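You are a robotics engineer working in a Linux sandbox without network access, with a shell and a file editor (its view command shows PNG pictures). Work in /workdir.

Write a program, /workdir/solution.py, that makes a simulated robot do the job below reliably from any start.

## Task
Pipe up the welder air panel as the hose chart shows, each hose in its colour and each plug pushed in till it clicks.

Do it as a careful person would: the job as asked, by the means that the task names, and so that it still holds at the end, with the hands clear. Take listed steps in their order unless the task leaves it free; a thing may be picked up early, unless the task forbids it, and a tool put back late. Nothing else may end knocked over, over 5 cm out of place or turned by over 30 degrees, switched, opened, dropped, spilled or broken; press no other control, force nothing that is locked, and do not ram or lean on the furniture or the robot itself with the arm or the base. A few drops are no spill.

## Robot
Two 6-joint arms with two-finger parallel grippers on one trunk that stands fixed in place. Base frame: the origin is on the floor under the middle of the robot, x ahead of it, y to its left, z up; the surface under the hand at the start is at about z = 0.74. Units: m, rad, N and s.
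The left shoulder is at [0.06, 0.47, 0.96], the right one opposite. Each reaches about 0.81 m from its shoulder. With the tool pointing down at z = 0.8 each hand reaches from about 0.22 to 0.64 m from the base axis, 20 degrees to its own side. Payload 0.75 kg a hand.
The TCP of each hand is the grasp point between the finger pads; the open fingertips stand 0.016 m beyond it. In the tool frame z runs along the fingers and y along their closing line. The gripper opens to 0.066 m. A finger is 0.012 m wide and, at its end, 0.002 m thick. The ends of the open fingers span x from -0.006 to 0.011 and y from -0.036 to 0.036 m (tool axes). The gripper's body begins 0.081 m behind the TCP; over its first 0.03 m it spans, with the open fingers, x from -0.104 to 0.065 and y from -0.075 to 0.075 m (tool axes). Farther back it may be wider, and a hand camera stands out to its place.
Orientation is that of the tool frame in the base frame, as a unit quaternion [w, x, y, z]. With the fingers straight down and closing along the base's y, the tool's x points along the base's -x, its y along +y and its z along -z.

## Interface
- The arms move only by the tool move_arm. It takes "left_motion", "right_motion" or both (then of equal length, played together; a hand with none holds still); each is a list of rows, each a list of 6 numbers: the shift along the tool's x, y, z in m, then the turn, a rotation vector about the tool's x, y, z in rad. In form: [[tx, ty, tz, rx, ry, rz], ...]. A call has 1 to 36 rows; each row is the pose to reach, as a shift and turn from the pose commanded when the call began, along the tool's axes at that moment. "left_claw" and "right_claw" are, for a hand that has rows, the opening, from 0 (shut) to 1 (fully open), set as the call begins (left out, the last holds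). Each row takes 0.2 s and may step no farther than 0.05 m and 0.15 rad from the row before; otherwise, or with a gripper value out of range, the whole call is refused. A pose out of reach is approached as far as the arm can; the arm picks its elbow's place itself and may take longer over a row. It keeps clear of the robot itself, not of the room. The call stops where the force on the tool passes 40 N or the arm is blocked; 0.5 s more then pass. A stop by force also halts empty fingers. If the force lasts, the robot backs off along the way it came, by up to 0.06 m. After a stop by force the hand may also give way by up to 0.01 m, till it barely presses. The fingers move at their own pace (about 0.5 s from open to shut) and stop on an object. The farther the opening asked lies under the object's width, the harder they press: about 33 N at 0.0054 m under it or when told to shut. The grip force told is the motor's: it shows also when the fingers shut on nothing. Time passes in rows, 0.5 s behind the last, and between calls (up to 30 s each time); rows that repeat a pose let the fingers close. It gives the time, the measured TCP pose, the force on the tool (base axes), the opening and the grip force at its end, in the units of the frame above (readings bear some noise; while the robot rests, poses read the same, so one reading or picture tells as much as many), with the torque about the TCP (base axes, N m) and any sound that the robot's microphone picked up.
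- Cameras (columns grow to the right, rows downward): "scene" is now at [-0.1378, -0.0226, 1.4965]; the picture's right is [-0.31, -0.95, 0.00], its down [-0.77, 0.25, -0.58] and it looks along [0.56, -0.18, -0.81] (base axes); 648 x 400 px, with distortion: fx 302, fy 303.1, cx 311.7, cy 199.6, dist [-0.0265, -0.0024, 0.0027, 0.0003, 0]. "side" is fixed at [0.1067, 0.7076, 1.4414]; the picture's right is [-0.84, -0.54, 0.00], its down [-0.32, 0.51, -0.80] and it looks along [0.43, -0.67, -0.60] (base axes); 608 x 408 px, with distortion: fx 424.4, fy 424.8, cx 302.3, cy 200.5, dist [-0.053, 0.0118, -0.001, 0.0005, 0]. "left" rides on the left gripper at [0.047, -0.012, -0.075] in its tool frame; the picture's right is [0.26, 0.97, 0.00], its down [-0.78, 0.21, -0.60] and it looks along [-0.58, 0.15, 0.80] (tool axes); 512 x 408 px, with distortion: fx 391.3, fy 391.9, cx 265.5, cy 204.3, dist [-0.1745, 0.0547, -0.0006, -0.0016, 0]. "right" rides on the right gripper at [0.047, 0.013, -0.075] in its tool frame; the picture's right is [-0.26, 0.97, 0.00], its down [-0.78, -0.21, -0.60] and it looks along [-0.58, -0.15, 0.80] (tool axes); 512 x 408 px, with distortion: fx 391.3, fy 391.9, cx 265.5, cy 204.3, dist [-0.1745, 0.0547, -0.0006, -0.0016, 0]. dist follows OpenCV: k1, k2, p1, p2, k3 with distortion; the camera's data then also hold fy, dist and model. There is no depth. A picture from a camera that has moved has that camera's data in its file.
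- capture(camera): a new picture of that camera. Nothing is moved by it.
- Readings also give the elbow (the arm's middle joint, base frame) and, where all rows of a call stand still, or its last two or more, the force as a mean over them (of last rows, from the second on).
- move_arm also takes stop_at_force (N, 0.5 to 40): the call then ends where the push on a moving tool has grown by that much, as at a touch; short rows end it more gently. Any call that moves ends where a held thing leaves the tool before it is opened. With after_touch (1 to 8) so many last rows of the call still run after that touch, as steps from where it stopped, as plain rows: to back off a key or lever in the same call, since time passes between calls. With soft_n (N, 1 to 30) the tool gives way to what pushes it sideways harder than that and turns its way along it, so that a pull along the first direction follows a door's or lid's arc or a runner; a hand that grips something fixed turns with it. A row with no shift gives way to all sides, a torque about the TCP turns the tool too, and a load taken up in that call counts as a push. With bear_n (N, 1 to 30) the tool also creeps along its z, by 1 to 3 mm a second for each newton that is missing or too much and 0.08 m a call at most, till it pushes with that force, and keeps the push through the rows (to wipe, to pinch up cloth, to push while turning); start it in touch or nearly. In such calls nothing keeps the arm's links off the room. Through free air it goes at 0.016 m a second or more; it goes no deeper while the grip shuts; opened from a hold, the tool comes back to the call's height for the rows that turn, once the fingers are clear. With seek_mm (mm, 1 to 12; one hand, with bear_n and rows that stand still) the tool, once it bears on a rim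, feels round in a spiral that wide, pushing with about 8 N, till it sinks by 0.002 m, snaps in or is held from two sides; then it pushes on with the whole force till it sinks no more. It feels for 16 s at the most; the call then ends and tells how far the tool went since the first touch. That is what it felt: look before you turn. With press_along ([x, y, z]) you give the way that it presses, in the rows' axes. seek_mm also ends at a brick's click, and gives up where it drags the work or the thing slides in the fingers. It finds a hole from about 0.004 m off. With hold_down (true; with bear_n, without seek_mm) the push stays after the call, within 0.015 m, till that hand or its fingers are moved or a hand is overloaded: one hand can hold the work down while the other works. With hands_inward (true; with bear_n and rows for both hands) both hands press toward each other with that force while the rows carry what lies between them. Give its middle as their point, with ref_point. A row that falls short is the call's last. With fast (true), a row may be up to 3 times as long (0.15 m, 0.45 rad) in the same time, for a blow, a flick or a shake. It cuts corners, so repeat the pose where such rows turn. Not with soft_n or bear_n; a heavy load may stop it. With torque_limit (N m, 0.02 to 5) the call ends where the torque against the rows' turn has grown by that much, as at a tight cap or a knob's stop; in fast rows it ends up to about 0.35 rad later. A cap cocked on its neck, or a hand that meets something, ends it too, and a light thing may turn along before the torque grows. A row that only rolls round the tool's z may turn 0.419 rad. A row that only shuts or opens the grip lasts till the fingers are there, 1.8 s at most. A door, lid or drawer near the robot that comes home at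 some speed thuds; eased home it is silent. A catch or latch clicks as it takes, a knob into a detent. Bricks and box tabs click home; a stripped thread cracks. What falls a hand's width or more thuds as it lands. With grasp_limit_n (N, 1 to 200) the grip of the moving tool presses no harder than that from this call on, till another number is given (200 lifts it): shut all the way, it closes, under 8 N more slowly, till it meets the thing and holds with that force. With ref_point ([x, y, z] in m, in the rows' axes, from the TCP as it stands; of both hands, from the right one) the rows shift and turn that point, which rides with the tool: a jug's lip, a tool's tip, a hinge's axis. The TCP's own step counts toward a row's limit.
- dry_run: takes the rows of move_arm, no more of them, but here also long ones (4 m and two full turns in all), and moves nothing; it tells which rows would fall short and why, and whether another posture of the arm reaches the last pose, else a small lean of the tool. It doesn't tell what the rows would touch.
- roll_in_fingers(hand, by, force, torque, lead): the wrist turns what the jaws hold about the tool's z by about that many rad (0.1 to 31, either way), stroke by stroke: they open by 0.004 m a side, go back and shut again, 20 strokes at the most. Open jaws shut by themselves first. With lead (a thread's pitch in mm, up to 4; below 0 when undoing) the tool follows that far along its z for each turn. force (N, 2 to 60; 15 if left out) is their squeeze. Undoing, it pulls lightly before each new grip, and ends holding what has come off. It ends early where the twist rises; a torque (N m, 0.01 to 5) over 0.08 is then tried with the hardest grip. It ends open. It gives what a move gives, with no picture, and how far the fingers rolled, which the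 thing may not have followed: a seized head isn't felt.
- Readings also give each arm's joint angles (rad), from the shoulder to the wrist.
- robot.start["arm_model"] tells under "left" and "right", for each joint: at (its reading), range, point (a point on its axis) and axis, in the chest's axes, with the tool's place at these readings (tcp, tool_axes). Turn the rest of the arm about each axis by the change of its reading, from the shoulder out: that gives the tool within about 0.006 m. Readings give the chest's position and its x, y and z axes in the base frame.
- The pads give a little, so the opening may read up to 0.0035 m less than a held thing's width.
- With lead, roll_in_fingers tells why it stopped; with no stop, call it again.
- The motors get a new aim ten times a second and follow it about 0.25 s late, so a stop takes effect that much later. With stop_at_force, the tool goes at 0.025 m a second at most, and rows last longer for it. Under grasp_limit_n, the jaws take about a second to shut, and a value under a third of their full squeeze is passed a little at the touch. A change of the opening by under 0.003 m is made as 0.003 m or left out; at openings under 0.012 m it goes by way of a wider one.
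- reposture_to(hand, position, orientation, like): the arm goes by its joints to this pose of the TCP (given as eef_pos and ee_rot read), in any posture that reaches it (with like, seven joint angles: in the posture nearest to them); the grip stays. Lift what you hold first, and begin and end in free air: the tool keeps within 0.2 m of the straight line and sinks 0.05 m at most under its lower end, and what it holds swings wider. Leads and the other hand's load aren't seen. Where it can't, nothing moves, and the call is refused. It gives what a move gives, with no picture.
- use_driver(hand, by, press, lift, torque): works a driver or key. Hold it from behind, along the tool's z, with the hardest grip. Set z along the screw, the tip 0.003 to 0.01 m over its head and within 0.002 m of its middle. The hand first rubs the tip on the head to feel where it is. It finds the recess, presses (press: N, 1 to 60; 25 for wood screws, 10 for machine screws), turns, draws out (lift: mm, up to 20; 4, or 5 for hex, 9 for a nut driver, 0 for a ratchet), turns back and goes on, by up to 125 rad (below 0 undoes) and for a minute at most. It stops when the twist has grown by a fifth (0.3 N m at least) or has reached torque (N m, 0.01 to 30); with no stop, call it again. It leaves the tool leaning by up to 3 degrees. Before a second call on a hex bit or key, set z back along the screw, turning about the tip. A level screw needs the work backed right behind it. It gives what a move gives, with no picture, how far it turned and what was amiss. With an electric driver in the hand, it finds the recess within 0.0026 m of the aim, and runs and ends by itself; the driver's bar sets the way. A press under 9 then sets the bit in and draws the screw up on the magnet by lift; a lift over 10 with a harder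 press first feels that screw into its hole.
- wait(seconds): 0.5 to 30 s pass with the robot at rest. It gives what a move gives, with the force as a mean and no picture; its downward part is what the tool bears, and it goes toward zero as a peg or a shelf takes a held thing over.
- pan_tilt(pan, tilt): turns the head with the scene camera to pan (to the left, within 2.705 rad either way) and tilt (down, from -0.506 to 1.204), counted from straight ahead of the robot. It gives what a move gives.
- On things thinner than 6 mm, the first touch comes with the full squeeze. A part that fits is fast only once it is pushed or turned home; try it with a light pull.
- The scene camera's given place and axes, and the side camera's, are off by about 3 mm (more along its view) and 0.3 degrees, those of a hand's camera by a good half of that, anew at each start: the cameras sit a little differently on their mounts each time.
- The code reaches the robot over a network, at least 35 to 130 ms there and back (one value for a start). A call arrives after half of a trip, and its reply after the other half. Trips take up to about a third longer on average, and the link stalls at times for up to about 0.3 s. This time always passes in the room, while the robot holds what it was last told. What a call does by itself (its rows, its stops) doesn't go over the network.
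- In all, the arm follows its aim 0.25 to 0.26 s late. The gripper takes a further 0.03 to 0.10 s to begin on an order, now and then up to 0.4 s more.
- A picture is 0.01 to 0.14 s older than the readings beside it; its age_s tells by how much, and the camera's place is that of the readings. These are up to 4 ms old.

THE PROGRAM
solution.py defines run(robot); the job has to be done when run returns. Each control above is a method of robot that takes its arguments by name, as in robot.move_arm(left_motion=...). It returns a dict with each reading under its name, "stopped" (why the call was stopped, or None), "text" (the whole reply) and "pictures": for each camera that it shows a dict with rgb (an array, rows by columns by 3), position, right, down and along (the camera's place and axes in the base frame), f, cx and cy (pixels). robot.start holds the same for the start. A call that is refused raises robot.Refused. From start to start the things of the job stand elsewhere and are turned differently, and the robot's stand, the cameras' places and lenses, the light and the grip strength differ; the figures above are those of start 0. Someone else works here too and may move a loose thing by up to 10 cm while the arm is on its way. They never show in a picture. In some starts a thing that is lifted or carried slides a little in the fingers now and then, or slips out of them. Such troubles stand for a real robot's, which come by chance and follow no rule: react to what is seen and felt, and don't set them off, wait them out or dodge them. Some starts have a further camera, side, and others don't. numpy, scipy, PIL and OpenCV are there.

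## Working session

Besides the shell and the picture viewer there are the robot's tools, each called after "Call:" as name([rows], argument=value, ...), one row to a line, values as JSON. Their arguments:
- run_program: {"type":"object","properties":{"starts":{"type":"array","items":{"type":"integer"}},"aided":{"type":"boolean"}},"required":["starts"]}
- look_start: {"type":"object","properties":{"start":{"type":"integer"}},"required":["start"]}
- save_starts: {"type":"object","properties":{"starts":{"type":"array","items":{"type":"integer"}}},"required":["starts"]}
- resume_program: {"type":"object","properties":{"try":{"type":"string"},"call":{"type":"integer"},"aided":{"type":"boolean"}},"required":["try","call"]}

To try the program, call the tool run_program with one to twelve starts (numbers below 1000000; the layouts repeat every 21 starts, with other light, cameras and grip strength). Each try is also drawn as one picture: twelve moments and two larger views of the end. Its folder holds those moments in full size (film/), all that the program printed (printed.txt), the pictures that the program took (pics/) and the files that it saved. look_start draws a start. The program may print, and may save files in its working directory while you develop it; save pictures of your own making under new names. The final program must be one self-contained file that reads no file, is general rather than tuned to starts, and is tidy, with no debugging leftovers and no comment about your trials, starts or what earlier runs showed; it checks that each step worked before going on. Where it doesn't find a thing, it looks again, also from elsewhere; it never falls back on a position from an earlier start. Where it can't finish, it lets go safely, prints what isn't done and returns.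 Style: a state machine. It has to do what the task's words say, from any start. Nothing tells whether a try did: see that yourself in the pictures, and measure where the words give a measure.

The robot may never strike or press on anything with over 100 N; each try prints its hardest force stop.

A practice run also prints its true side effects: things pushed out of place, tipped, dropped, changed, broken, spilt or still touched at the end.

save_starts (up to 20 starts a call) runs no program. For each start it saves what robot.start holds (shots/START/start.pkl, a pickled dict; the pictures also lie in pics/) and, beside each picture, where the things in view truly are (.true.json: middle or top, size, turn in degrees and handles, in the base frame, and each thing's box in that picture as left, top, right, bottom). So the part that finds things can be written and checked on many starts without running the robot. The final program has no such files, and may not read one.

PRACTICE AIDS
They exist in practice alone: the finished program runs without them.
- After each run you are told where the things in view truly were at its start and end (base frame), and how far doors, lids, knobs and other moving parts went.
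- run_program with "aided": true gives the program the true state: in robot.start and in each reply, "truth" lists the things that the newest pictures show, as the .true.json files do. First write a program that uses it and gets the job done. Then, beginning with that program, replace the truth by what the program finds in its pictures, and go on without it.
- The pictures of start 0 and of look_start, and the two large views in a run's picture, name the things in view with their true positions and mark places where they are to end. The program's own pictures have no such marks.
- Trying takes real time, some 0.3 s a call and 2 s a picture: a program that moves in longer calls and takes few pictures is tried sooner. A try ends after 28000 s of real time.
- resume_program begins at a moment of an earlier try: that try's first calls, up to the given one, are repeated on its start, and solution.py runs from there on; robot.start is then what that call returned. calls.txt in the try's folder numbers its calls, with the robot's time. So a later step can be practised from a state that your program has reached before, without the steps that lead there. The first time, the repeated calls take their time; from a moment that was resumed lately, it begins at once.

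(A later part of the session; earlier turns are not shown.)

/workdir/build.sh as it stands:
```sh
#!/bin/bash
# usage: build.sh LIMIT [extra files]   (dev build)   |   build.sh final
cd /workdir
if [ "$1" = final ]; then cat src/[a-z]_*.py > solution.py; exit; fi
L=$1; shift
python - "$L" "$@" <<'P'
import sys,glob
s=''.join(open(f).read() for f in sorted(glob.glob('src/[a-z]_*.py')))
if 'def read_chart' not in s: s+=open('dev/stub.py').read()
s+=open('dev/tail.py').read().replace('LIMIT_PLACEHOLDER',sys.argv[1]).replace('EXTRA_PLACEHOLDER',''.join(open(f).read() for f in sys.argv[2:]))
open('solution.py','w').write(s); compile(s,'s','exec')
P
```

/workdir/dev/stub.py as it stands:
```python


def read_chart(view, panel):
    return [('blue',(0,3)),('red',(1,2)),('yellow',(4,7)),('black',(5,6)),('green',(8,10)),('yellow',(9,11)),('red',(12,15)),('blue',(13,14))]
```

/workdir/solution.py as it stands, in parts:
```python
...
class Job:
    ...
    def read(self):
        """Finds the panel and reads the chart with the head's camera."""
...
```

View /workdir/runs/037_start147/film.png

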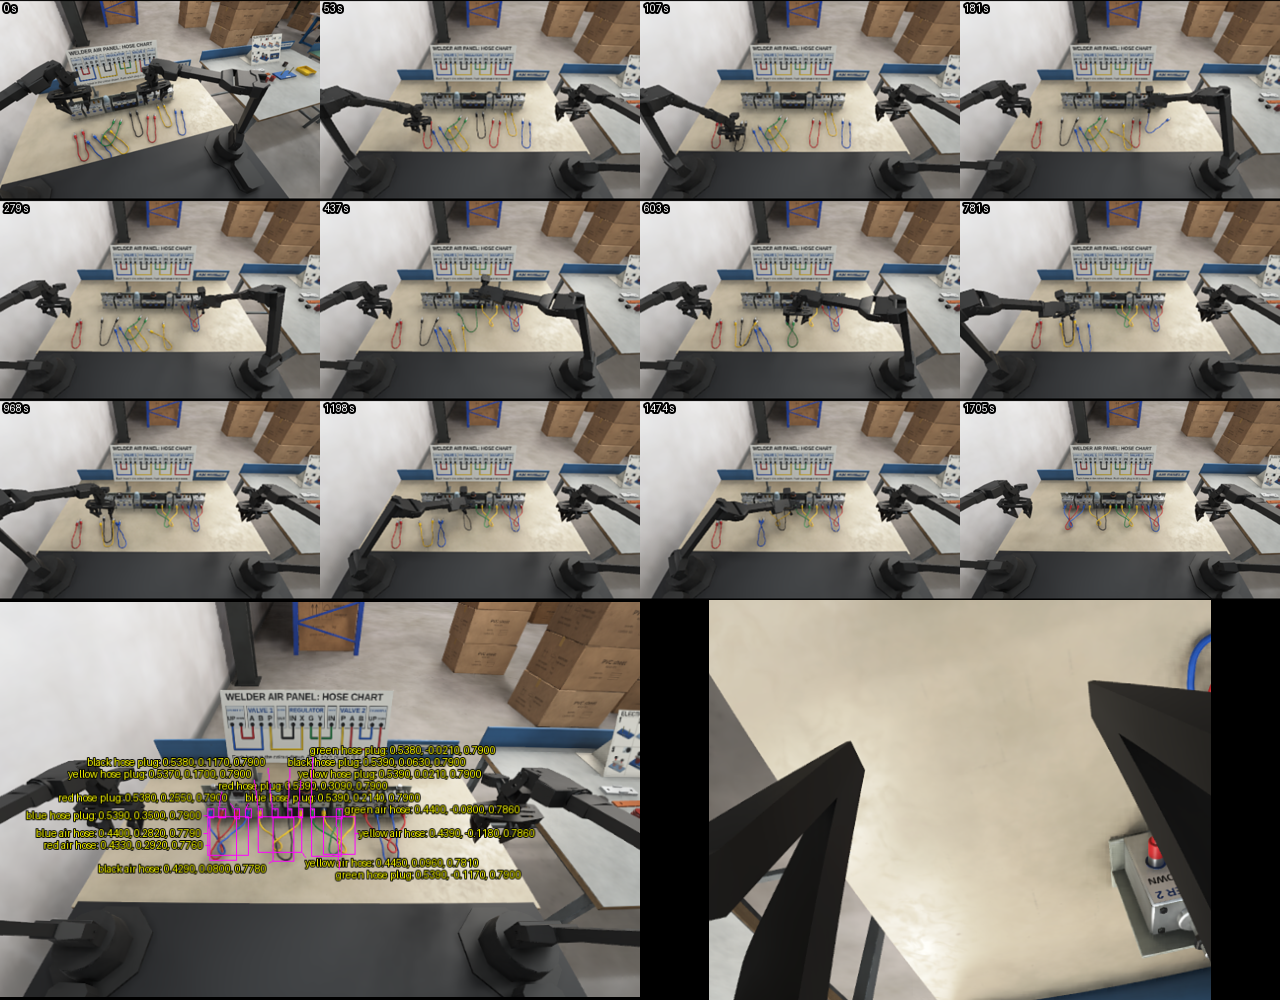

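```bash
cd /workdir && cat src/e_job.py
```

```text
# ---------------------------------------------------------------- the job

class State(enum.Enum):
    READ = enum.auto()
    SURVEY = enum.auto()
    CHOOSE = enum.auto()
    FIND = enum.auto()
    SEARCH = enum.auto()
    SEEK = enum.auto()
    PEER = enum.auto()
    PLAN = enum.auto()
    APPROACH = enum.auto()
    GRASP = enum.auto()
    CARRY = enum.auto()
    ALIGN = enum.auto()
    INSERT = enum.auto()
    PUSH = enum.auto()
    RELEASE = enum.auto()
    RECALL = enum.auto()
    UNPLUG = enum.auto()
    RELAY = enum.auto()
    DRAG = enum.auto()
    SET_DOWN = enum.auto()
    RECOVER = enum.auto()
    INSPECT = enum.auto()
    FINISH = enum.auto()
    DONE = enum.auto()


class Job:
    """The state machine: each state is a method that gives the next state."""

    MOST_TROUBLES = 150
    # Where the tip is aimed, as (left, up) from the hole's middle, after so many misses.
    AIMS = MM * np.array([[0, 0], [0, 0], [0, 1.2], [0, -1.2]])
    # The forces of the pushes on a plug's latch, with the first hold and with later ones, and of the pulls on it.
    PUSHES, PULLS = ((24, 32, 41, 50, 58), (32, 45, 58, 64)), (14, 22, 30, 38, 46, 54)
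    # Where else a plug is sought, at first and when it is lost, as shifts from where it was thought to be.
    BESIDE = np.array([(-0.03, 0.05, 0), (-0.03, -0.05, 0)])
    AROUND = np.array([(-0.13, 0, 0), (-0.11, 0.14, 0), (-0.11, -0.14, 0), (0.02, 0.16, 0), (0.02, -0.16, 0),
                       (-0.06, 0.28, 0), (-0.06, -0.28, 0)])

    def __init__(self, robot):
        self.robot = robot
        self.arms = [Arm(robot, hand) for hand in HANDS]
        self.calibration = self.arm = self.end = self.step = self.way = self.lead = self.haul = None
        self.ends, self.views, self.crossings, self.entered = [], [], [], set()
        self.roll, self.misses = 0.0, 0
        self.chance = np.random.default_rng(0)

    def run(self):
        state, troubles = State.READ, 0
        while state is not State.DONE:
            try:
                state = getattr(self, state.name.lower())()
            except (Trouble, self.robot.Refused) as trouble:
                print(f"{state.name.lower()}, {self.end or 'panel'}: {trouble}")
                troubles += 1
                if state is State.FINISH:
                    state = State.DONE
                elif state is State.READ or troubles > self.MOST_TROUBLES:
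                    state = State.FINISH
                else:
                    state = State.CHOOSE if state is State.RECOVER else State.RECOVER

    # ---- what is known

    @property
    def panel(self):
        return self.calibration.panel

    @property
    def carried(self):
        return self.arm.held.moved(self.arm.tool)

    def seated_plugs(self):
        return [self.panel.seated(end.colour, end.port) for end in self.ends if end.seated]

    def obstacles(self):
        """The panel and the plugs that the hand has to keep clear of while it works on the present end."""
        rows = [panel_balls(self.panel)] + [plug_balls(plug, True) for plug in self.seated_plugs()]
        return np.vstack(rows + [plug_balls(end.plug, False) for end in self.ends
                                 if not (end.seated or end.lost or end is self.end)])

    def others(self):
        """One end of each hose but the present one."""
        return [end for end in self.ends if end.port < end.partner.port and self.end not in (end, end.partner)]

    def strands(self):
        """The hoses around the present plug, as obstacles: those from the ports, and loose ones of other colours."""
        plug, middle = self.end.plug, self.end.plug.at(-0.04)
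        colours = {end.colour for end in self.others() if not (end.seated and end.partner.seated)
                   and gaps(middle[None], [course(end.plug, end.partner.plug)])[0] < 0.15}
        rows = [hovering_balls(trace_hose(self.views, seated, 0.17)) for seated in self.seated_plugs()
                if abs((seated.seam - middle) @ self.panel.left) < 0.19]
        return np.vstack(rows + [balls(find_strands(self.views, self.panel, plug.seam, colours - {plug.colour}), 0.0, 0.2)])

    def strays(self):
        """Where the last picture shows the present hose to the panel's sides, well away from all others."""
        courses = [course(end.plug, end.partner.plug) for end in self.others()]
        spots = find_stray(self.views[-1], self.end.colour, self.panel) if self.views else np.empty((0, 4))
        return spots[cdist(spots[:, :2], np.vstack(courses)[:, :2]).min(1) > 0.06]

    def look(self):
        self.views = self.views[-5:] + [self.arm.look(self.seated_plugs())]
        return self.views[-1]

    def note(self, view, colours=COLOURS):
        """Matches the plugs in a picture to the ends that are not yet seated."""
        panel = self.panel
        for colour in colours:
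            ends = []
            for end in (end for end in self.ends if end.colour == colour and not end.seated):
                empty = port_empty(view, panel, end.port)
                plug = find_in_port(view, colour, panel, end.port) if end.port in self.entered and not empty else None
                if plug is not None:
                    end.see(plug)
                    end.tried, end.seated = True, end.clicked and panel.depth(plug, end.port) > SEATED_DEPTH - 1.8 * MM
                elif empty or not end.tried or end.looks > 2:
                    if empty:
                        end.tried, end.clicked, end.recalled, end.pushes = False, False, False, 0
                    ends.append(end)
            plugs = find_plugs(view, colour, panel, [end.plug for end in ends if end.fresh]) if ends else []
            if plugs:
                gains = np.array([[end.claim(plug, view) for end in ends] for plug in plugs]).clip(0)
                for row, column in zip(*linear_sum_assignment(gains, maximize=True)):
                    if gains[row, column] > 0:
                        ends[column].see(plugs[row])

    def scan(self):
        """Looks at the bench, and notes the plugs and which hoses lie across which."""
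        view = self.look()
        self.note(view)
        for *pair, point in find_crossings(view, self.panel):
            if all(known != pair or np.linalg.norm(point - spot) > CROSSING_SIZE for *known, spot in self.crossings):
                self.crossings.append((*pair, point))

    def stir(self):
        """Forgets what may change once the present hose is touched."""
        end = self.end
        hose = [course(end.plug, end.partner.plug)]
        self.crossings = [(*pair, point) for *pair, point in self.crossings
                          if end.colour not in pair or gaps(point[None], hose)[0] > 0.06]
        for each in self.ends:
            each.fresh, each.looks = False, 0
        self.views, end.clicked, end.stirred, end.partner.stirred = [], False, True, True

    def pick(self, grasps):
        """Settles on the best of these grasps; after setbacks it shuns what was tried, and leaves more to chance."""
        costs = [grasp.cost + (grasp.arm is not self.arm) + 7 * self.end.repeats(grasp) for grasp in grasps]
        self.way = grasps[np.argmin(costs + min(self.end.snags, 4) * self.chance.random(len(grasps)))]
        return self.way

    def pinching(self):
        """Whether the fingers have closed on a hose along with the plug."""
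        return GRIP_PLAY < self.arm.gap - GRIP_GAP < 2 * HOSE_RADIUS + GRIP_PLAY

    def tip_error(self):
        """Where the held plug's tip is from its port, as (inward, left, up)."""
        panel = self.panel
        return panel.local(self.carried.at(TIP)) - panel.local(panel.ports[self.end.port])

    def glide(self, depth):
        """Where the tip should be from its port at this depth.

        It comes in on a slope, from above and from the robot's middle, so that no joint has to turn back.
        """
        slope = 0.22 * max(-depth - 3 * MM, 0)
        return np.append(depth, self.AIMS[self.misses] + [-self.arm.side * slope, slope])

    def glide_pose(self, depth):
        tool = port_pose(self.panel, self.end.port, self.arm.held, 0, self.roll)
        return shifted(tool, self.panel.frame[:3, :3] @ self.glide(depth))

    def drawn_back(self):
        """The tool's pose with the held plug just off the bench and clear of the plugs in the ports."""
        tip = self.carried.at(TIP)
        back = max(self.panel.local(tip)[0] + 0.045, 0)
        return shifted(self.arm.tool, max(REST_Z + 5 * MM - tip[2], 0) * UP - back * self.panel.inward)

    def check_hold(self):
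        """Looks at the held plug and its port, and makes sure that the plug can be set in as it is held."""
        if abs(self.arm.gap - GRIP_GAP) > 2 * MM:
            raise Trouble("the plug has slipped from the fingers")
        self.look()
        held = self.arm.held
        along, _, rise = (held.at(GRIP_STATION) - GRIP) @ held.axes()
        pitch = np.arctan2(held.axis[2], -held.axis[0]) - self.way.tilt
        if held.score < 0.42 or rise < -4.5 * MM or abs(along) > 15 * MM or abs(pitch) > 0.35:
            raise Trouble("the plug sits badly in the fingers")

    # ---- moves

    def reach(self, goal, branch=1, opening=None):
        """Takes the empty hand to a pose high over the hoses; from beside the panel it first comes straight back."""
        if self.arm.astray:
            self.arm.jump(self.arm.joints)
        ahead = self.panel.local(self.arm.tool[:3, 3])[0]
        if ahead > 0:
            self.arm.move([shifted(self.arm.tool, -(ahead + 0.05) * self.panel.inward)])
        if self.arm.branch != branch:
            self.arm.jump(self.arm.solve(goal, branch))
        self.arm.travel([goal], opening=opening)

    def use(self, arm):
        """Makes this the working arm, with the other one out of its way."""
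        if self.arm not in (None, arm):
            self.reach(park_pose(self.arm))
        self.arm = arm

    def overlook(self, point, distance, arms, yaw=0.0):
        """Brings the camera of one of these arms over a point; tells whether one gets there."""
        options = [(*view_pose(arm, point, distance, yaw), arm) for arm in arms]
        cost, goal, arm = min(options, key=lambda option: option[0] + 3 * (option[2] is not self.arm))
        if cost < np.inf:
            self.use(arm)
            self.reach(goal, opening=FULL_OPENING)
        return cost < np.inf

    def glance(self, point):
        """Looks at a point of the bench for the present end, each time from another side."""
        end, point = self.end, np.append(np.clip(point[0], 0.33, self.panel.middle[0] - 0.03), point[1:])
        yaw = (0, 0.5, -0.5)[end.looks % 3] + self.chance.uniform(-0.2, 0.2) * bool(end.snags)
        end.looks += 1
        if self.overlook(point, 0.27, self.arms, yaw):
            self.scan()

    def hunt(self, points, clearness):
        """Glances at these points until the plug shows so clearly, or its hose beside the panel; gives the state for that."""
        end = self.end
        for point in points:
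            self.glance(point)
            if end.seated or end.fresh and end.plug.score > clearness:
                return State.CHOOSE
            if not end.partner.seated and np.any(self.panel.local(self.strays()[:, :3])[:, 0] > 0.02):
                return State.SEEK
        return None

    def creep(self, depth):
        """Takes the held plug's tip a short step along its glide, making up for most of its error."""
        error = self.tip_error()
        shift = self.panel.frame[:3, :3] @ (self.glide(depth) - error + 0.25 * (error - self.glide(error[0])))
        if self.arm.slide(shifted(self.arm.tool, shift), self.arm.lead)["stopped"]:
            raise Trouble("the plug was stopped on its way to the port")

    def press(self, origin, depth, force, pulse=False):
        """Aims the held plug this far along the port's axis from origin, and with this force beyond that."""
        arm, inward = self.arm, self.panel.inward
        arm.slide(shifted(origin, depth * inward), self.lead + arm.give(force * inward, arm.held.at(TIP)), pulse)
        if not arm.clicked and self.tip_error()[0] > SEATED_DEPTH + 7 * MM:
            raise Trouble("the plug gives way in the fingers")

    def mouth_pose(self):
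        """The tool's pose, as it is turned now, with the held plug's tip in the port's mouth."""
        return shifted(self.arm.tool, self.panel.frame[:3, :3] @ (self.glide(0) - self.tip_error()))

    def let_go(self):
        """Opens the fingers, and draws the hand out along them and up. A plug that has clicked is seated."""
        arm, end = self.arm, self.end
        arm.grip(max(GRIP_OPENING - 3 * MM, arm.gap + 4 * MM))
        if arm.clicked and arm.held is not None:
            end.seated, end.clicked, end.plug = True, True, self.panel.seated(end.colour, end.port)
        arm.held = None
        if arm.astray:
            arm.jump(arm.joints)
        clear = backed(arm.tool, np.clip((CARRY_Z - arm.tool[2, 3]) / -arm.tool[2, 2], 0.01, 0.08))
        arm.travel([clear, raised(arm, clear, max(0.88, clear[2, 3]), arm.branch)], step=0.022)

    # ---- states

    def read(self):
        """Finds the panel and reads the chart with the head's camera."""
        for arm in self.arms:
            arm.jump(arm.solve(park_pose(arm), 1))
        for pan, tilt in ((0.0, 0.78), (-0.1, 0.68), (0.1, 0.6), (0.0, 0.86)):
            self.robot.pan_tilt(pan=pan, tilt=tilt)
            view = View(self.robot.capture(camera="scene")["pictures"]["scene"])
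            panel = find_panel(view)
            chart = None if panel is None else read_chart(view, Panel(*panel))
            if chart:
                break
        else:
            raise Trouble("the panel or its chart was not found")
        self.calibration = Calibration(panel)
        for arm in self.arms:
            arm.calibration = self.calibration
        for colour, ports in chart:
            first, second = (End(colour, port, self.panel) for port in ports)
            first.partner, second.partner = second, first
            self.ends += [first, second]
        return State.SURVEY

    def survey(self):
        """Looks over the hoses and the ports with both hands."""
        for arm, sideways in itertools.product(self.arms[::-1], (0.36, 0.2, 0.05)):
            if self.overlook(place(self.panel.frame, (-0.12, arm.side * sideways, -PORT_HEIGHT)), 0.3, [arm]):
                self.scan()
        self.views = []
        return State.CHOOSE

    def choose(self):
        """Picks the next end: that of a hose that is begun or was just laid anew, else the first of the best plan."""
        ends = [end for end in self.ends if end.waiting]
        begun = [end for end in ends if end.tried or end.laid or not end.partner.waiting]
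        self.end = self.step = None
        if max(arm.clock for arm in self.arms) > TIME_ALLOWED:
            return State.FINISH
        if not ends:
            return State.INSPECT
        if begun:
            self.end = min(begun, key=lambda end: not end.tried)
< truncated lines 312-315 >
                end.port, end.partner.port = end.partner.port, end.port
        return State.PLAN if self.end.fresh and self.end.looks else State.FIND

    def find(self):
        """Looks for the plug where it is thought to be."""
        end, spot = self.end, self.end.expected.at(-0.04)
        end.fresh = False
        return self.hunt([spot], 0.68) or self.hunt(spot + self.BESIDE, 0.62) or State.SEARCH

    def search(self):
        """Looks for a lost plug where the head's camera shows its colour, then farther and farther around."""
        end, around = self.end, self.end.expected.at(-0.04) + self.AROUND
        end.lost = True
        self.reach(park_pose(self.arm))
        view = View(self.robot.capture(camera="scene")["pictures"]["scene"])
        taken = [course(other.plug, other.partner.plug) for other in self.others() if other.colour == end.colour]
        spots = spot_hose(view, end.colour, self.panel, np.reshape(taken, (-1, 3)))
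        return self.hunt([*spots, *around], 0.62) or (State.RECALL if end.partner.seated else State.SEEK)

    def seek(self):
        """Looks to the panel's sides for a hose that has rolled there, and picks a way to fetch it."""
        end, panel, self.step = self.end, self.panel, None
        end.laid, end.lost = False, True
        arms = self.arms if panel.local(end.expected.seam)[1] > 0 else self.arms[::-1]
        for arm, ahead in itertools.product(arms, (-0.12, 0.05)):
            point = place(panel.frame, (ahead, arm.side * 0.53, -PORT_HEIGHT))
            if not self.overlook(point, 0.3, [arm], self.chance.uniform(-0.3, 0.3)):
                continue
            self.scan()
            if end.fresh:
                return State.CHOOSE
            spots = self.strays()
            if len(spots) and self.pick(plan_fetches(arm, end.colour, spots, panel, self.obstacles())).cost < 30:
                ahead, sideways, _ = panel.local(spots[:, :3]).T
                self.haul = np.maximum([ahead.min() + 0.24, 0.58 - np.abs(sideways).max()], 0) * [-1, arm.side]
                return State.APPROACH
        end.tangled = True
        end.setbacks += PATIENCE // 6 * end.partner.lost
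        raise Trouble("the plug was not found")

    def peer(self):
        """Takes a further look at a plug that is hard to get at, to see how the hoses around it run."""
        end, before = self.end, self.end.plug
        self.glance(before.at(-0.06))
        if end.plug.score < before.score:
            end.plug = before
        return State.CHOOSE if end.seated else State.PLAN

    def plan(self):
        """Picks the way to take the plug, or its hose if that is to be laid elsewhere."""
        end, step, obstacles = self.end, self.step, np.vstack([self.obstacles(), self.strands()])
        if step is None or step.port is not None:
            grasps = plan_grasps(self.arms, end.plug, self.panel, end.port, obstacles, end.restless)
        else:
            grasps = plan_leashes(step.arm, end.plug, trace_hose(self.views, end.plug, 0.11), obstacles)
        way = self.pick(grasps)
        if way.cost > 9 and end.looks < 2:
            return State.PEER
        if end.partner.seated and not end.tried and way.cost > 13 + 4 * (end.restarts - end.snags):
            return State.RECALL
        if way.cost == np.inf or not end.partner.seated and way.cost > 15 + 3 * end.setbacks:
            raise Trouble("there is no room for the fingers")
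        return State.APPROACH

    def approach(self):
        """Brings the hand close and measures the plug from there."""
        end, way = self.end, self.way
        self.use(way.arm)
        arm, near = way.arm, backed(way.pose(), 0.04)
        high = raised(arm, backed(near, 0.03), near[2, 3] + 0.075, way.branch)
        if arm.astray or arm.branch != way.branch or np.linalg.norm((arm.tool - near)[:2, 3]) > 0.15:
            self.reach(raised(arm, high, high[2, 3] + 0.03, way.branch), way.branch)
        arm.travel([high, backed(near, 0.02), near], opening=way.opening + 12 * MM * (not way.leash))
        before, view = end.plug, self.look()
        self.note(view, [end.colour])
        if end.seated:
            return State.RELEASE
        gone = end.plug is before and not (way.leash or end.tried)
        shift = np.inf if gone else np.linalg.norm(end.plug.seam - before.seam)
        if shift > (25 if end.restless else 8) * MM or end.plug.axis @ before.axis < 0.97:
            end.restless, end.fresh = end.partner.seated, shift < 25 * MM
            end.set_back()
            arm.travel([high])
            return State.CHOOSE
        self.way = way._replace(target=centred(view, way.target, (6 if self.step else 20) * MM) if way.leash else end.plug)
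        return State.GRASP

    def grasp(self):
        """Goes down along the fingers and closes them on the plug's sleeve, or on its hose.

        A plug in a port that cannot be had without the hose that is wound around it is drawn out together with that.
        """
        arm, end, way, goal = self.arm, self.end, self.way, self.way.pose()
        self.stir()
        arm.clicked = False
        end.attempts.append(way.target.at(GRIP_STATION))
        coming, touching = way.way_in()
        arm.travel(coming, step=0.016, opening=way.opening)
        arm.feel(touching)
        if (goal - arm.tool)[:3, 3] @ goal[:3, 2] > 7 * MM:
            raise Trouble("the fingers were held up")
        arm.grip(0)
        wound = end.tried and end.snags > 3 and self.pinching()
        if not (MM < arm.gap < 7.5 * MM if way.leash else wound or abs(arm.gap - GRIP_GAP) < GRIP_PLAY):
            raise Trouble(f"the fingers closed to {arm.gap / MM:.1f} mm")
        held = way.target.moved(np.linalg.inv(goal if way.on_bench else arm.tool))
        axis = unit(held.axis * [1, 0, 1])
        arm.held = Plug(held.colour, held.at(GRIP_STATION) * [1, 0, 1] + (way.leash - GRIP_STATION) * axis, axis)
        self.roll, self.misses = way.roll, 0
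        if way.leash:
            return State.RELAY if self.step else State.DRAG
        if end.recalled or wound:
            return State.UNPLUG
        depth = self.panel.depth(way.target, end.port)
        if depth > 6 * MM:
            arm.move([shifted(arm.tool, 1.5 * MM * self.panel.inward)])
            return State.INSERT
        return State.ALIGN if depth > 0 else State.CARRY

    def carry(self):
        """Draws the plug clear, lifts it over the hoses and brings it in front of its port."""
        arm, end, panel = self.arm, self.end, self.panel
        cost, self.roll = plan_insertion(arm, arm.branch, arm.held, panel, end.port, self.obstacles())
        if cost > 12 + 3 * end.setbacks:
            return State.SET_DOWN
        clear, ready = self.drawn_back(), self.glide_pose(-0.028)
        over = shifted(ready, (CARRY_Z - panel.middle[2]) * UP - 0.012 * panel.inward)
        if self.step is not None:
            end.partner.plug = self.step.landing
        arm.travel([clear, shifted(clear, (CARRY_Z - place(clear, arm.held.seam)[2]) * UP), over, ready], step=0.024)
        self.check_hold()
        return State.ALIGN

    def align(self):
        """Runs the plug's tip up to the hole, steered by a picture that shows both."""
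        self.arm.travel([self.glide_pose(-0.032), self.glide_pose(-0.018)], step=0.012)
        for depth in (-13, -9):
            self.creep(depth * MM)
        self.check_hold()
        for depth in (-6, -3.5, -1):
            self.creep(depth * MM)
        return State.INSERT

    def insert(self):
        """Feels the tip into the hole, in short steps and with little force."""
        self.entered.add(self.end.port)
        self.end.tried, self.lead = True, self.arm.lead
        origin, depth, force = self.mouth_pose(), self.tip_error()[0], 0
        while depth < 6.5 * MM and force <= (6 if depth < 3 * MM else 12):
            self.press(origin, depth + 3 * MM, force)
            before, depth = depth, self.tip_error()[0]
            force += 3 * (depth - before < 2 * MM)
        if self.arm.clicked:
            return State.RELEASE
        if depth >= 6.5 * MM:
            return State.PUSH
        if self.misses + 1 == len(self.AIMS):
            raise Trouble("the plug did not find its hole")
        self.misses += 1
        self.arm.move([self.arm.tool])
        return State.ALIGN

    def push(self):
        """Pushes the plug home, harder each time, until it clicks.

        One that gives no click is not latched, however deep it looks: it is taken anew, and in the end set in afresh.
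        """
        arm, end, origin = self.arm, self.end, self.mouth_pose()
        for force in self.PUSHES[end.pushes > 0]:
            self.press(origin, SEATED_DEPTH - 2 * MM, force, pulse=True)
            if arm.clicked:
                return State.RELEASE
        end.plug, end.pushes = self.panel.seated(end.colour, end.port), end.pushes + 1
        end.recalled = end.pushes % 3 == 0
        end.set_back()
        return State.RELEASE

    def release(self):
        """Stops pushing and lets go."""
        self.arm.move([self.arm.tool])
        self.let_go()
        return State.CHOOSE

    def recall(self):
        """Gives up a second plug that cannot be got at: the first is to come out, so that the hose is laid anew."""
        end, first = self.end, self.end.partner
        end.set_back()
        end.snags, end.restarts, end.restless = 0, end.restarts + 1, False
        if end.waiting and first.setbacks < PATIENCE // 2:
            end.tangled = True
            first.reopen(0)
            first.clicked, first.recalled = False, True
        return State.CHOOSE

    def unplug(self):
        """Pulls the plug straight out of its port, harder each time."""
        arm, end = self.arm, self.end
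        following = State.SET_DOWN if end.partner.tangled or self.pinching() else State.ALIGN
        arm.move([shifted(arm.tool, -1.5 * MM * self.panel.inward)])
        origin, self.lead, end.recalled = arm.tool, arm.lead, False
        for force in self.PULLS:
            self.press(origin, -4 * MM, -force)
            if self.tip_error()[0] < SEATED_DEPTH - 8 * MM:
                break
        else:
            raise Trouble("the plug does not come out")
        arm.travel([self.drawn_back()], step=0.012)
        return following

    def relay(self):
        """Lifts the hose clear of the bench and lays it down in its new lane."""
        arm, end, step = self.arm, self.end, self.step
        path = relay_path(arm, self.panel, step.goal, step.landing)
        for each in (end, end.partner):
            each.relays, each.snags, each.tangled = each.relays + 1, 0, False
        arm.travel(path[:3], step=0.025)
        end.plug, end.partner.plug, end.laid, end.partner.laid = step.goal, step.landing, True, True
        arm.move(path[3:], step=0.02)
        self.let_go()
        self.step = None
        return State.FIND

    def drag(self):
        """Draws a stray hose outward, clear of the panel's end, and back to where its plugs can be taken."""
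        arm, end, panel = self.arm, self.end, self.panel
        back, outward = self.haul[:, None] * [panel.inward, panel.left]
        goal, lifted = self.carried.moved(pose(position=back + outward)), shifted(arm.tool, 0.02 * UP)
        for each in (end, end.partner):
            each.plug, each.lost = lying(panel, end.colour, -0.1, arm.side * 0.48), True
        end.set_back()
        arm.move([lifted, shifted(lifted, outward)] + [holding(laying(arm, goal), goal, lift) for lift in (0.02, 3 * MM)], step=0.02)
        self.let_go()
        return State.FIND

    def set_down(self):
        """Lays the held plug on the bench: on a free place if its hose was begun, else in the lane that it came from."""
        arm, end, panel = self.arm, self.end, self.panel
        end.set_back()
        if end.partner.seated or panel.depth(self.way.target, end.port) > 0:
            end.plug = plan_rest(arm, end, panel, self.arms, self.others(), self.obstacles(), self.chance)
        else:
            forward = max(-0.1 - panel.local(self.way.target.seam)[0], 0)
            end.plug = self.way.target.moved(pose(position=forward * panel.inward))
        clear, goal = self.drawn_back(), holding(arm.held, end.plug, 3 * MM)
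        if self.way.on_bench and arm.solve(goal, arm.branch) is None:
            goal = shifted(self.way.pose(), 3 * MM * UP)
            end.plug = arm.held.moved(goal)
        overhead = [shifted(tool, max(CARRY_Z - tool[2, 3], 0) * UP) for tool in (clear, goal)]
        arm.move([clear, *overhead, goal], step=0.02)
        end.tried = False
        self.let_go()
        return State.CHOOSE

    def recover(self):
        """After a setback: lays down what is still held, unless it sticks in its port, and clears the hand."""
        arm, end = self.arm, self.end
        if arm.held is not None and not arm.clicked:
            end.plug = self.carried
            if arm.gap > 2 * MM and not 4.5 * MM < self.panel.depth(end.plug, end.port) < SEATED_DEPTH + 8 * MM:
                with contextlib.suppress(Trouble, self.robot.Refused):
                    return self.set_down()
        if end is not None:
            end.set_back()
            end.fresh = False
        if arm.held is not None or arm.tool[2, 3] < 0.86:
            self.let_go()
        return State.CHOOSE

    def inspect(self):
        """Looks along the ports; where one is empty or its plug is not home, that end is taken up again."""
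        for ports in np.split(np.arange(len(self.panel.ports)), 4)[::self.arm.side]:
            doubts = [end for end in self.ends if end.seated and end.port in ports and end.doubts < 2]
            for yaw in (0, 0.3, -0.3):
                if doubts and self.overlook(np.mean([end.plug.seam for end in doubts], axis=0), 0.22, self.arms, yaw):
                    view = self.look()
                    view.open = view.bare
                    plugs = [find_in_port(view, end.colour, self.panel, end.port) for end in doubts]
                    doubts = [end for end, plug in zip(doubts, plugs)
                              if plug is None or self.panel.depth(plug, end.port) < SEATED_DEPTH - 2.6 * MM]
            for end in doubts:
                end.reopen(2)
                end.doubts += 1
                end.set_back()
        self.views = []
        return State.CHOOSE if any(end.waiting for end in self.ends) else State.FINISH

    def finish(self):
        """Tells what is left undone, and parks the hand."""
        for end in self.ends:
            if not end.seated:
                print(f"Not done: the {end} is not plugged in.")
        if not self.ends:
            print("Not done: no hose is plugged in.")
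        if self.arm is not None:
            if self.arm.tool[2, 3] < 0.86 or self.arm.held is not None:
                self.let_go()
            self.reach(park_pose(self.arm), opening=FULL_OPENING)
        return State.DONE


def run(robot):
    Job(robot).run()
```

```bash
cd /workdir && ./build.sh final && python - <<'P'
import ast,re,collections
s=open('solution.py').read()
t=ast.parse(s)
print(len(s.splitlines()),'lines; longest',max(map(len,s.splitlines())), 'over 130:',sum(len(l)>130 for l in s.splitlines()))
words=collections.Counter(re.findall(r'[A-Za-z_]\w*',s))
defs=set()
for n in ast.walk(t):
    if isinstance(n,(ast.FunctionDef,ast.ClassDef)): defs.add(n.name)
    if isinstance(n,ast.Name) and isinstance(n.ctx,ast.Store): defs.add(n.id)
    if isinstance(n,ast.Attribute) and isinstance(n.ctx,ast.Store): defs.add(n.attr)
    if isinstance(n,(ast.Import,ast.ImportFrom)):
        for a in n.names: defs.add((a.asname or a.name).split('.')[0])
print('once:',[d for d in defs if words[d]<2])
# unused locals and args
for f in ast.walk(t):
    if isinstance(f,ast.FunctionDef):
        st={n.id for n in ast.walk(f) if isinstance(n,ast.Name) and isinstance(n.ctx,ast.Store)}|{a.arg for a in f.args.args}
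        ld={n.id for n in ast.walk(f) if isinstance(n,ast.Name) and isinstance(n.ctx,ast.Load)}
        u=st-ld-{'_','self'}
        if u: print(f.name,u)
for k in ('print(','open(','truth','pickle','TODO','debug','start ','trial','imwrite','time.'):
    print(k,[i+1 for i,l in enumerate(s.splitlines()) if k in l])
P
sed -n 1,60p solution.py
```

```text
2293 lines; longest 133 over 130: 1
once: ['recall', '__str__', 'release', 'drag', 'finish', 'survey', 'seek', 'carry', 'search', 'inspect', 'choose', 'approach', 'unplug', 'recover', 'peer', 'align', 'on_plane']
print( [1733, 2282, 2284]
open( [1422, 2182, 2272]
truth []
pickle []
TODO []
debug []
start  [511, 606]
trial [401, 402, 403, 484, 485, 506, 507, 560, 561, 562, 601, 602, 641, 642, 646, 754, 755]
imwrite []
time. [2187]
"""Pipes up the welder air panel as its hose chart shows.

The head camera finds the panel and reads the chart. The hand cameras find the plugs, and the
blue rings of the ports serve to calibrate each arm's joint readings while it works.
"""
import contextlib
import copy
import enum
import functools
import itertools
import typing

import cv2
import numpy as np
from scipy import ndimage
from scipy.linalg import block_diag
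from scipy.optimize import linear_sum_assignment
from scipy.spatial.distance import cdist
from scipy.spatial.transform import Rotation

MM = 0.001
AHEAD, LEFT, UP = np.eye(3)
HANDS = ("left", "right")
COLOURS = ("red", "blue", "yellow", "green", "black")

# The bench and the panel's make: ports per block from left to right, and their spacing.
TABLE_Z = 0.74
BLOCKS = (2, 3, 1, 4, 1, 3, 2)
PORT_PITCH, BLOCK_PITCH, PORT_HEIGHT = 42 * MM, 54 * MM, 50 * MM
RING_RADIUS, RING_INSIDE = 10.5 * MM, 6.05 * MM
# How high and deep the panel is, and how far it and the bench reach to each side of its middle.
PANEL_TOP, PANEL_DEPTH, PANEL_END, BENCH_END = 0.14, 0.08, 0.4, 0.7

# A plug, along its axis from the seam between the coloured sleeve and the steel barrel.
PLUG_RADIUS = 8 * MM
BOOT_END, SLEEVE_END, BARREL_END, TIP = -26 * MM, -18 * MM, 12 * MM, 28 * MM
REST_Z, SEATED_DEPTH = TABLE_Z + PLUG_RADIUS, TIP - BARREL_END

# A hose's length from seam to seam, its radius, the step in which it is traced, and how far a crossing of two reaches.
HOSE_LENGTH, HOSE_RADIUS, HOSE_STEP, CROSSING_SIZE = 0.4, 3 * MM, 6 * MM, 12 * MM

# The hull of one finger in tool axes, with y counted outward from its pad.
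FINGER = MM * np.array([[7, 0, 17], [7, 1.5, 17], [-3, 0, 16.5], [-22, 5, -50], [-22, 30, -50],
                        [20, 30, -50], [15, 3, -50]])
FULL_OPENING = 66 * MM

# How many setbacks it takes until a plug is given up, and how many seconds until the whole job is.
PATIENCE, TIME_ALLOWED = 22, 3600


class Trouble(Exception):
    """A step did not work out."""


# ---------------------------------------------------------------- geometry

def unit(v):
    return v / np.maximum(np.linalg.norm(v, axis=-1, keepdims=True), 1e-12)
```

```bash
cd /workdir && grep -n "on_plane" -A6 src/*.py | head -20; grep -rn "on_plane" dev/*.py | cut -c1-100 | head; awk 'length>130{print FILENAME": "FNR": "$0}' src/*.py; cat src/a_base.py | sed -n 56,242p
```

```text
src/a_base.py:202:    def on_plane(self, pixels, point, normal):
src/a_base.py-203-        rays = self.rays(pixels)
src/a_base.py-204-        return self.eye + rays * (((point - self.eye) @ normal) / (rays @ normal))[..., None]
src/a_base.py-205-
src/a_base.py-206-    def visible(self, pixels):
src/a_base.py-207-        return sample(self.open, pixels) > 0.99
src/a_base.py-208-
dev/_alt.py:200:    def on_plane(self, pixels, point, normal):
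dev/_alt.py:547:        ray, ground = view.rays(pixel), view.on_plane(pixel, UP * REST_Z, UP)
dev/_core.py:202:    def on_plane(self, pixels, point, normal):
dev/td.py:6:    v,panel,d=getview(run,i,False); c=panel.local(v.on_plane(v.centre,np.array([0,0,0.74
src/e_job.py: 546:         arm.move([lifted, shifted(lifted, outward)] + [holding(laying(arm, goal), goal, lift) for lift in (0.02, 3 * MM)], step=0.02)

def unit(v):
    return v / np.maximum(np.linalg.norm(v, axis=-1, keepdims=True), 1e-12)


def turn(vector):
    return cv2.Rodrigues(np.array(vector, float))[0]


def turn_vector(matrix):
    return Rotation.from_matrix(matrix).as_rotvec()


def pose(rotation=np.eye(3), position=(0, 0, 0)):
    result = np.eye(4)
    result[:3, :3], result[:3, 3] = rotation, position
    return result


def place(frame, points):
    return np.asarray(points, float) @ frame[:3, :3].T + frame[:3, 3]


def shifted(frame, shift):
    return pose(frame[:3, :3], frame[:3, 3] + shift)


def between(first, second, share):
    spin = turn_vector(first[:3, :3].T @ second[:3, :3])
    return pose(first[:3, :3] @ turn(spin * share), first[:3, 3] + share * (second - first)[:3, 3])


def heading(yaw, pitch=0.0):
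    yaw, pitch = np.broadcast_arrays(yaw, pitch)
    return np.stack([np.cos(yaw) * np.cos(pitch), np.sin(yaw) * np.cos(pitch), np.sin(pitch)], -1)


def upright(axis):
    """The axes (forward, left, up) of a thing that points along axis."""
    left = unit(np.cross(UP, axis))
    return np.column_stack([axis, left, np.cross(axis, left)])


def sample(image, pixels):
    """Bilinear samples of an image at pixels of any shape (..., 2)."""
    flat = pixels.reshape(-1, 2).astype(np.float32)
    count = len(flat)
    grid = np.resize(flat, (count // 512 + 1, 512, 2))
    values = cv2.remap(image, grid, None, cv2.INTER_LINEAR, borderMode=cv2.BORDER_REPLICATE)
    return values.reshape((-1,) + image.shape[2:])[:count].reshape(pixels.shape[:-1] + image.shape[2:])


class Plug:
    """Where a plug is: its seam and the way that it points."""

    def __init__(self, colour, seam, axis, score=0.0):
        self.colour, self.seam, self.axis, self.score = colour, np.array(seam), unit(np.array(axis)), score

    def at(self, along):
        return self.seam + along * self.axis

    def axes(self):
        """Its axes (forward, left, up), with left as near to y as can be."""
        up = unit(np.cross(self.axis, [0, 1, 0]))
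        return np.column_stack([self.axis, np.cross(up, self.axis), up])

    def moved(self, frame):
        return Plug(self.colour, place(frame, self.seam), frame[:3, :3] @ self.axis, self.score)

    def hulls(self):
        """Corners of three convex bodies that make it up: the nipple, the body and the boot."""
        angles = np.arange(8) * np.pi / 4
        circle = np.column_stack([np.cos(angles), np.sin(angles)]) @ upright(self.axis)[:, 1:].T
        parts = ((BARREL_END, TIP, 3.5 * MM), (SLEEVE_END, BARREL_END, 8.5 * MM), (-45 * MM, SLEEVE_END, 5 * MM))
        return [np.vstack([self.at(first) + radius * circle, self.at(last) + radius * circle])
                for first, last, radius in parts]


class Panel:
    """The row of ports; its frame has x into the ports, y to the left and z up."""

    STEPS = [step for size in BLOCKS for step in [BLOCK_PITCH] + [PORT_PITCH] * (size - 1)]
    SIDEWAYS = np.cumsum(STEPS).mean() - np.cumsum(STEPS)

    def __init__(self, x, y, yaw, z):
        self.frame = pose(turn(UP * yaw), (x, y, z))
        self.inward, self.left = self.frame[:3, 0], self.frame[:3, 1]
        self.middle = self.frame[:3, 3]
        self.ports = self.middle + self.SIDEWAYS[:, None] * self.left

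    def local(self, points):
        return (points - self.middle) @ self.frame[:3, :3]

    def depth(self, plug, port):
        """How deep the plug's tip is in this port; below 0 if it is anywhere else."""
        depth, *beside = self.local(plug.at(TIP)) - self.local(self.ports[port])
        return depth if np.hypot(*beside) < 5 * MM else -np.inf

    def seated(self, colour, port):
        """The plug as it sits when it is home in this port."""
        return Plug(colour, self.ports[port] - BARREL_END * self.inward, self.inward)


# ---------------------------------------------------------------- pictures

class View:
    """A picture, its camera, and per colour a map of how much each pixel has it."""

    def __init__(self, picture):
        self.rgb = np.asarray(picture["rgb"], np.float32) / 255
        self.smooth = cv2.GaussianBlur(self.rgb, (0, 0), 0.6)
        axes = np.column_stack([picture["right"], picture["down"], picture["along"]])
        self.frame = pose(Rotation.from_matrix(axes).as_matrix(), picture["position"])
        self.focal = np.array([picture["f"], picture.get("fy", picture["f"])], float)
        self.centre = np.array([picture["cx"], picture["cy"]], float)
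        self.lens = np.array(picture.get("dist", np.zeros(5)), float)
        self.size = np.array(self.rgb.shape[1::-1])
        self.open = np.ones(self.rgb.shape[:2], np.float32)
        self.open[[0, 1, -2, -1]] = self.open[:, [0, 1, -2, -1]] = 0
        self.maps = {}

    @property
    def eye(self):
        return self.frame[:3, 3]

    def distort(self, x, y):
        k1, k2, p1, p2, k3 = self.lens
        r2 = np.minimum(x * x + y * y, 2.0)
        scale = 1 + r2 * (k1 + r2 * (k2 + r2 * k3))
        return (x * scale + 2 * p1 * x * y + p2 * (r2 + 2 * x * x),
                y * scale + p1 * (r2 + 2 * y * y) + 2 * p2 * x * y)

    def project(self, points, frame=None):
        frame = self.frame if frame is None else frame
        seen = (points - frame[:3, 3]) @ frame[:3, :3]
        depth = np.maximum(seen[..., 2], 1e-3)
        x, y = np.clip(seen[..., 0] / depth, -3, 3), np.clip(seen[..., 1] / depth, -3, 3)
        return np.stack(self.distort(x, y), -1) * self.focal + self.centre

    def rays(self, pixels):
        wanted = (np.asarray(pixels, float) - self.centre) / self.focal
        ideal = wanted.copy()
        for _ in range(8):
            ideal += wanted - np.stack(self.distort(ideal[..., 0], ideal[..., 1]), -1)
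        return unit(np.concatenate([ideal, np.ones_like(ideal[..., :1])], -1)) @ self.frame[:3, :3].T

    def on_plane(self, pixels, point, normal):
        rays = self.rays(pixels)
        return self.eye + rays * (((point - self.eye) @ normal) / (rays @ normal))[..., None]

    def visible(self, pixels):
        return sample(self.open, pixels) > 0.99

    def hide(self, points, margin):
        """Blanks out the convex body with these corners, grown by margin pixels."""
        pairs = np.array(list(itertools.combinations(points, 2)))
        edges = pairs[:, :1] + np.linspace(0, 1, 9)[:, None] * (pairs[:, 1:] - pairs[:, :1])
        hull = cv2.convexHull(self.project(edges.reshape(-1, 3)).astype(np.int32))
        cv2.fillConvexPoly(self.open, hull, 0)
        cv2.polylines(self.open, [hull], True, 0, 2 * margin + 1)

    def colour(self, name):
        """From 0 to 1, how surely each pixel has this hose colour."""
        if name not in self.maps:
            self.maps[name] = np.clip(self.blackness() if name == "black" else self.tint(name), 0, 1).astype(np.float32)
        return self.maps[name]

    def tint(self, name):
        red, green, blue = np.moveaxis(self.smooth, -1, 0)
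        lead, low, high = {"red": (red - np.maximum(green, blue), 0.22, 0.52),
                           "blue": (blue - np.maximum(red, green), 0.12, 0.38),
                           "green": (green - np.maximum(red, blue), 0.08, 0.32),
                           "yellow": (np.minimum(red, green) - blue, 0.22, 0.43)}[name]
        return (lead / (self.smooth.max(-1) + 0.03) - low) / (high - low)

    def blackness(self):
        """Dark and grey, unlike a shadow, which has the bench's hue; thin highlights are smoothed over."""
        level = self.smooth.mean(-1)
        hue = self.smooth / (level[..., None] + 0.03)
        hue -= hue.mean(-1, keepdims=True)
        grey = np.median(hue[level < np.percentile(level, 12)], axis=0)
        tinge = np.linalg.norm(cv2.GaussianBlur(hue, (0, 0), 1.0) - grey, axis=-1)
        width = 1 + 2 * int(1.5 * MM * self.focal[0] / max(self.eye[2] - TABLE_Z, 0.1))
        level = cv2.morphologyEx(level, cv2.MORPH_OPEN, cv2.getStructuringElement(cv2.MORPH_ELLIPSE, (width, width)))
        return (1 - level / np.percentile(level, 88) - 2 * np.maximum(tinge - 0.03, 0)) / 0.9
```

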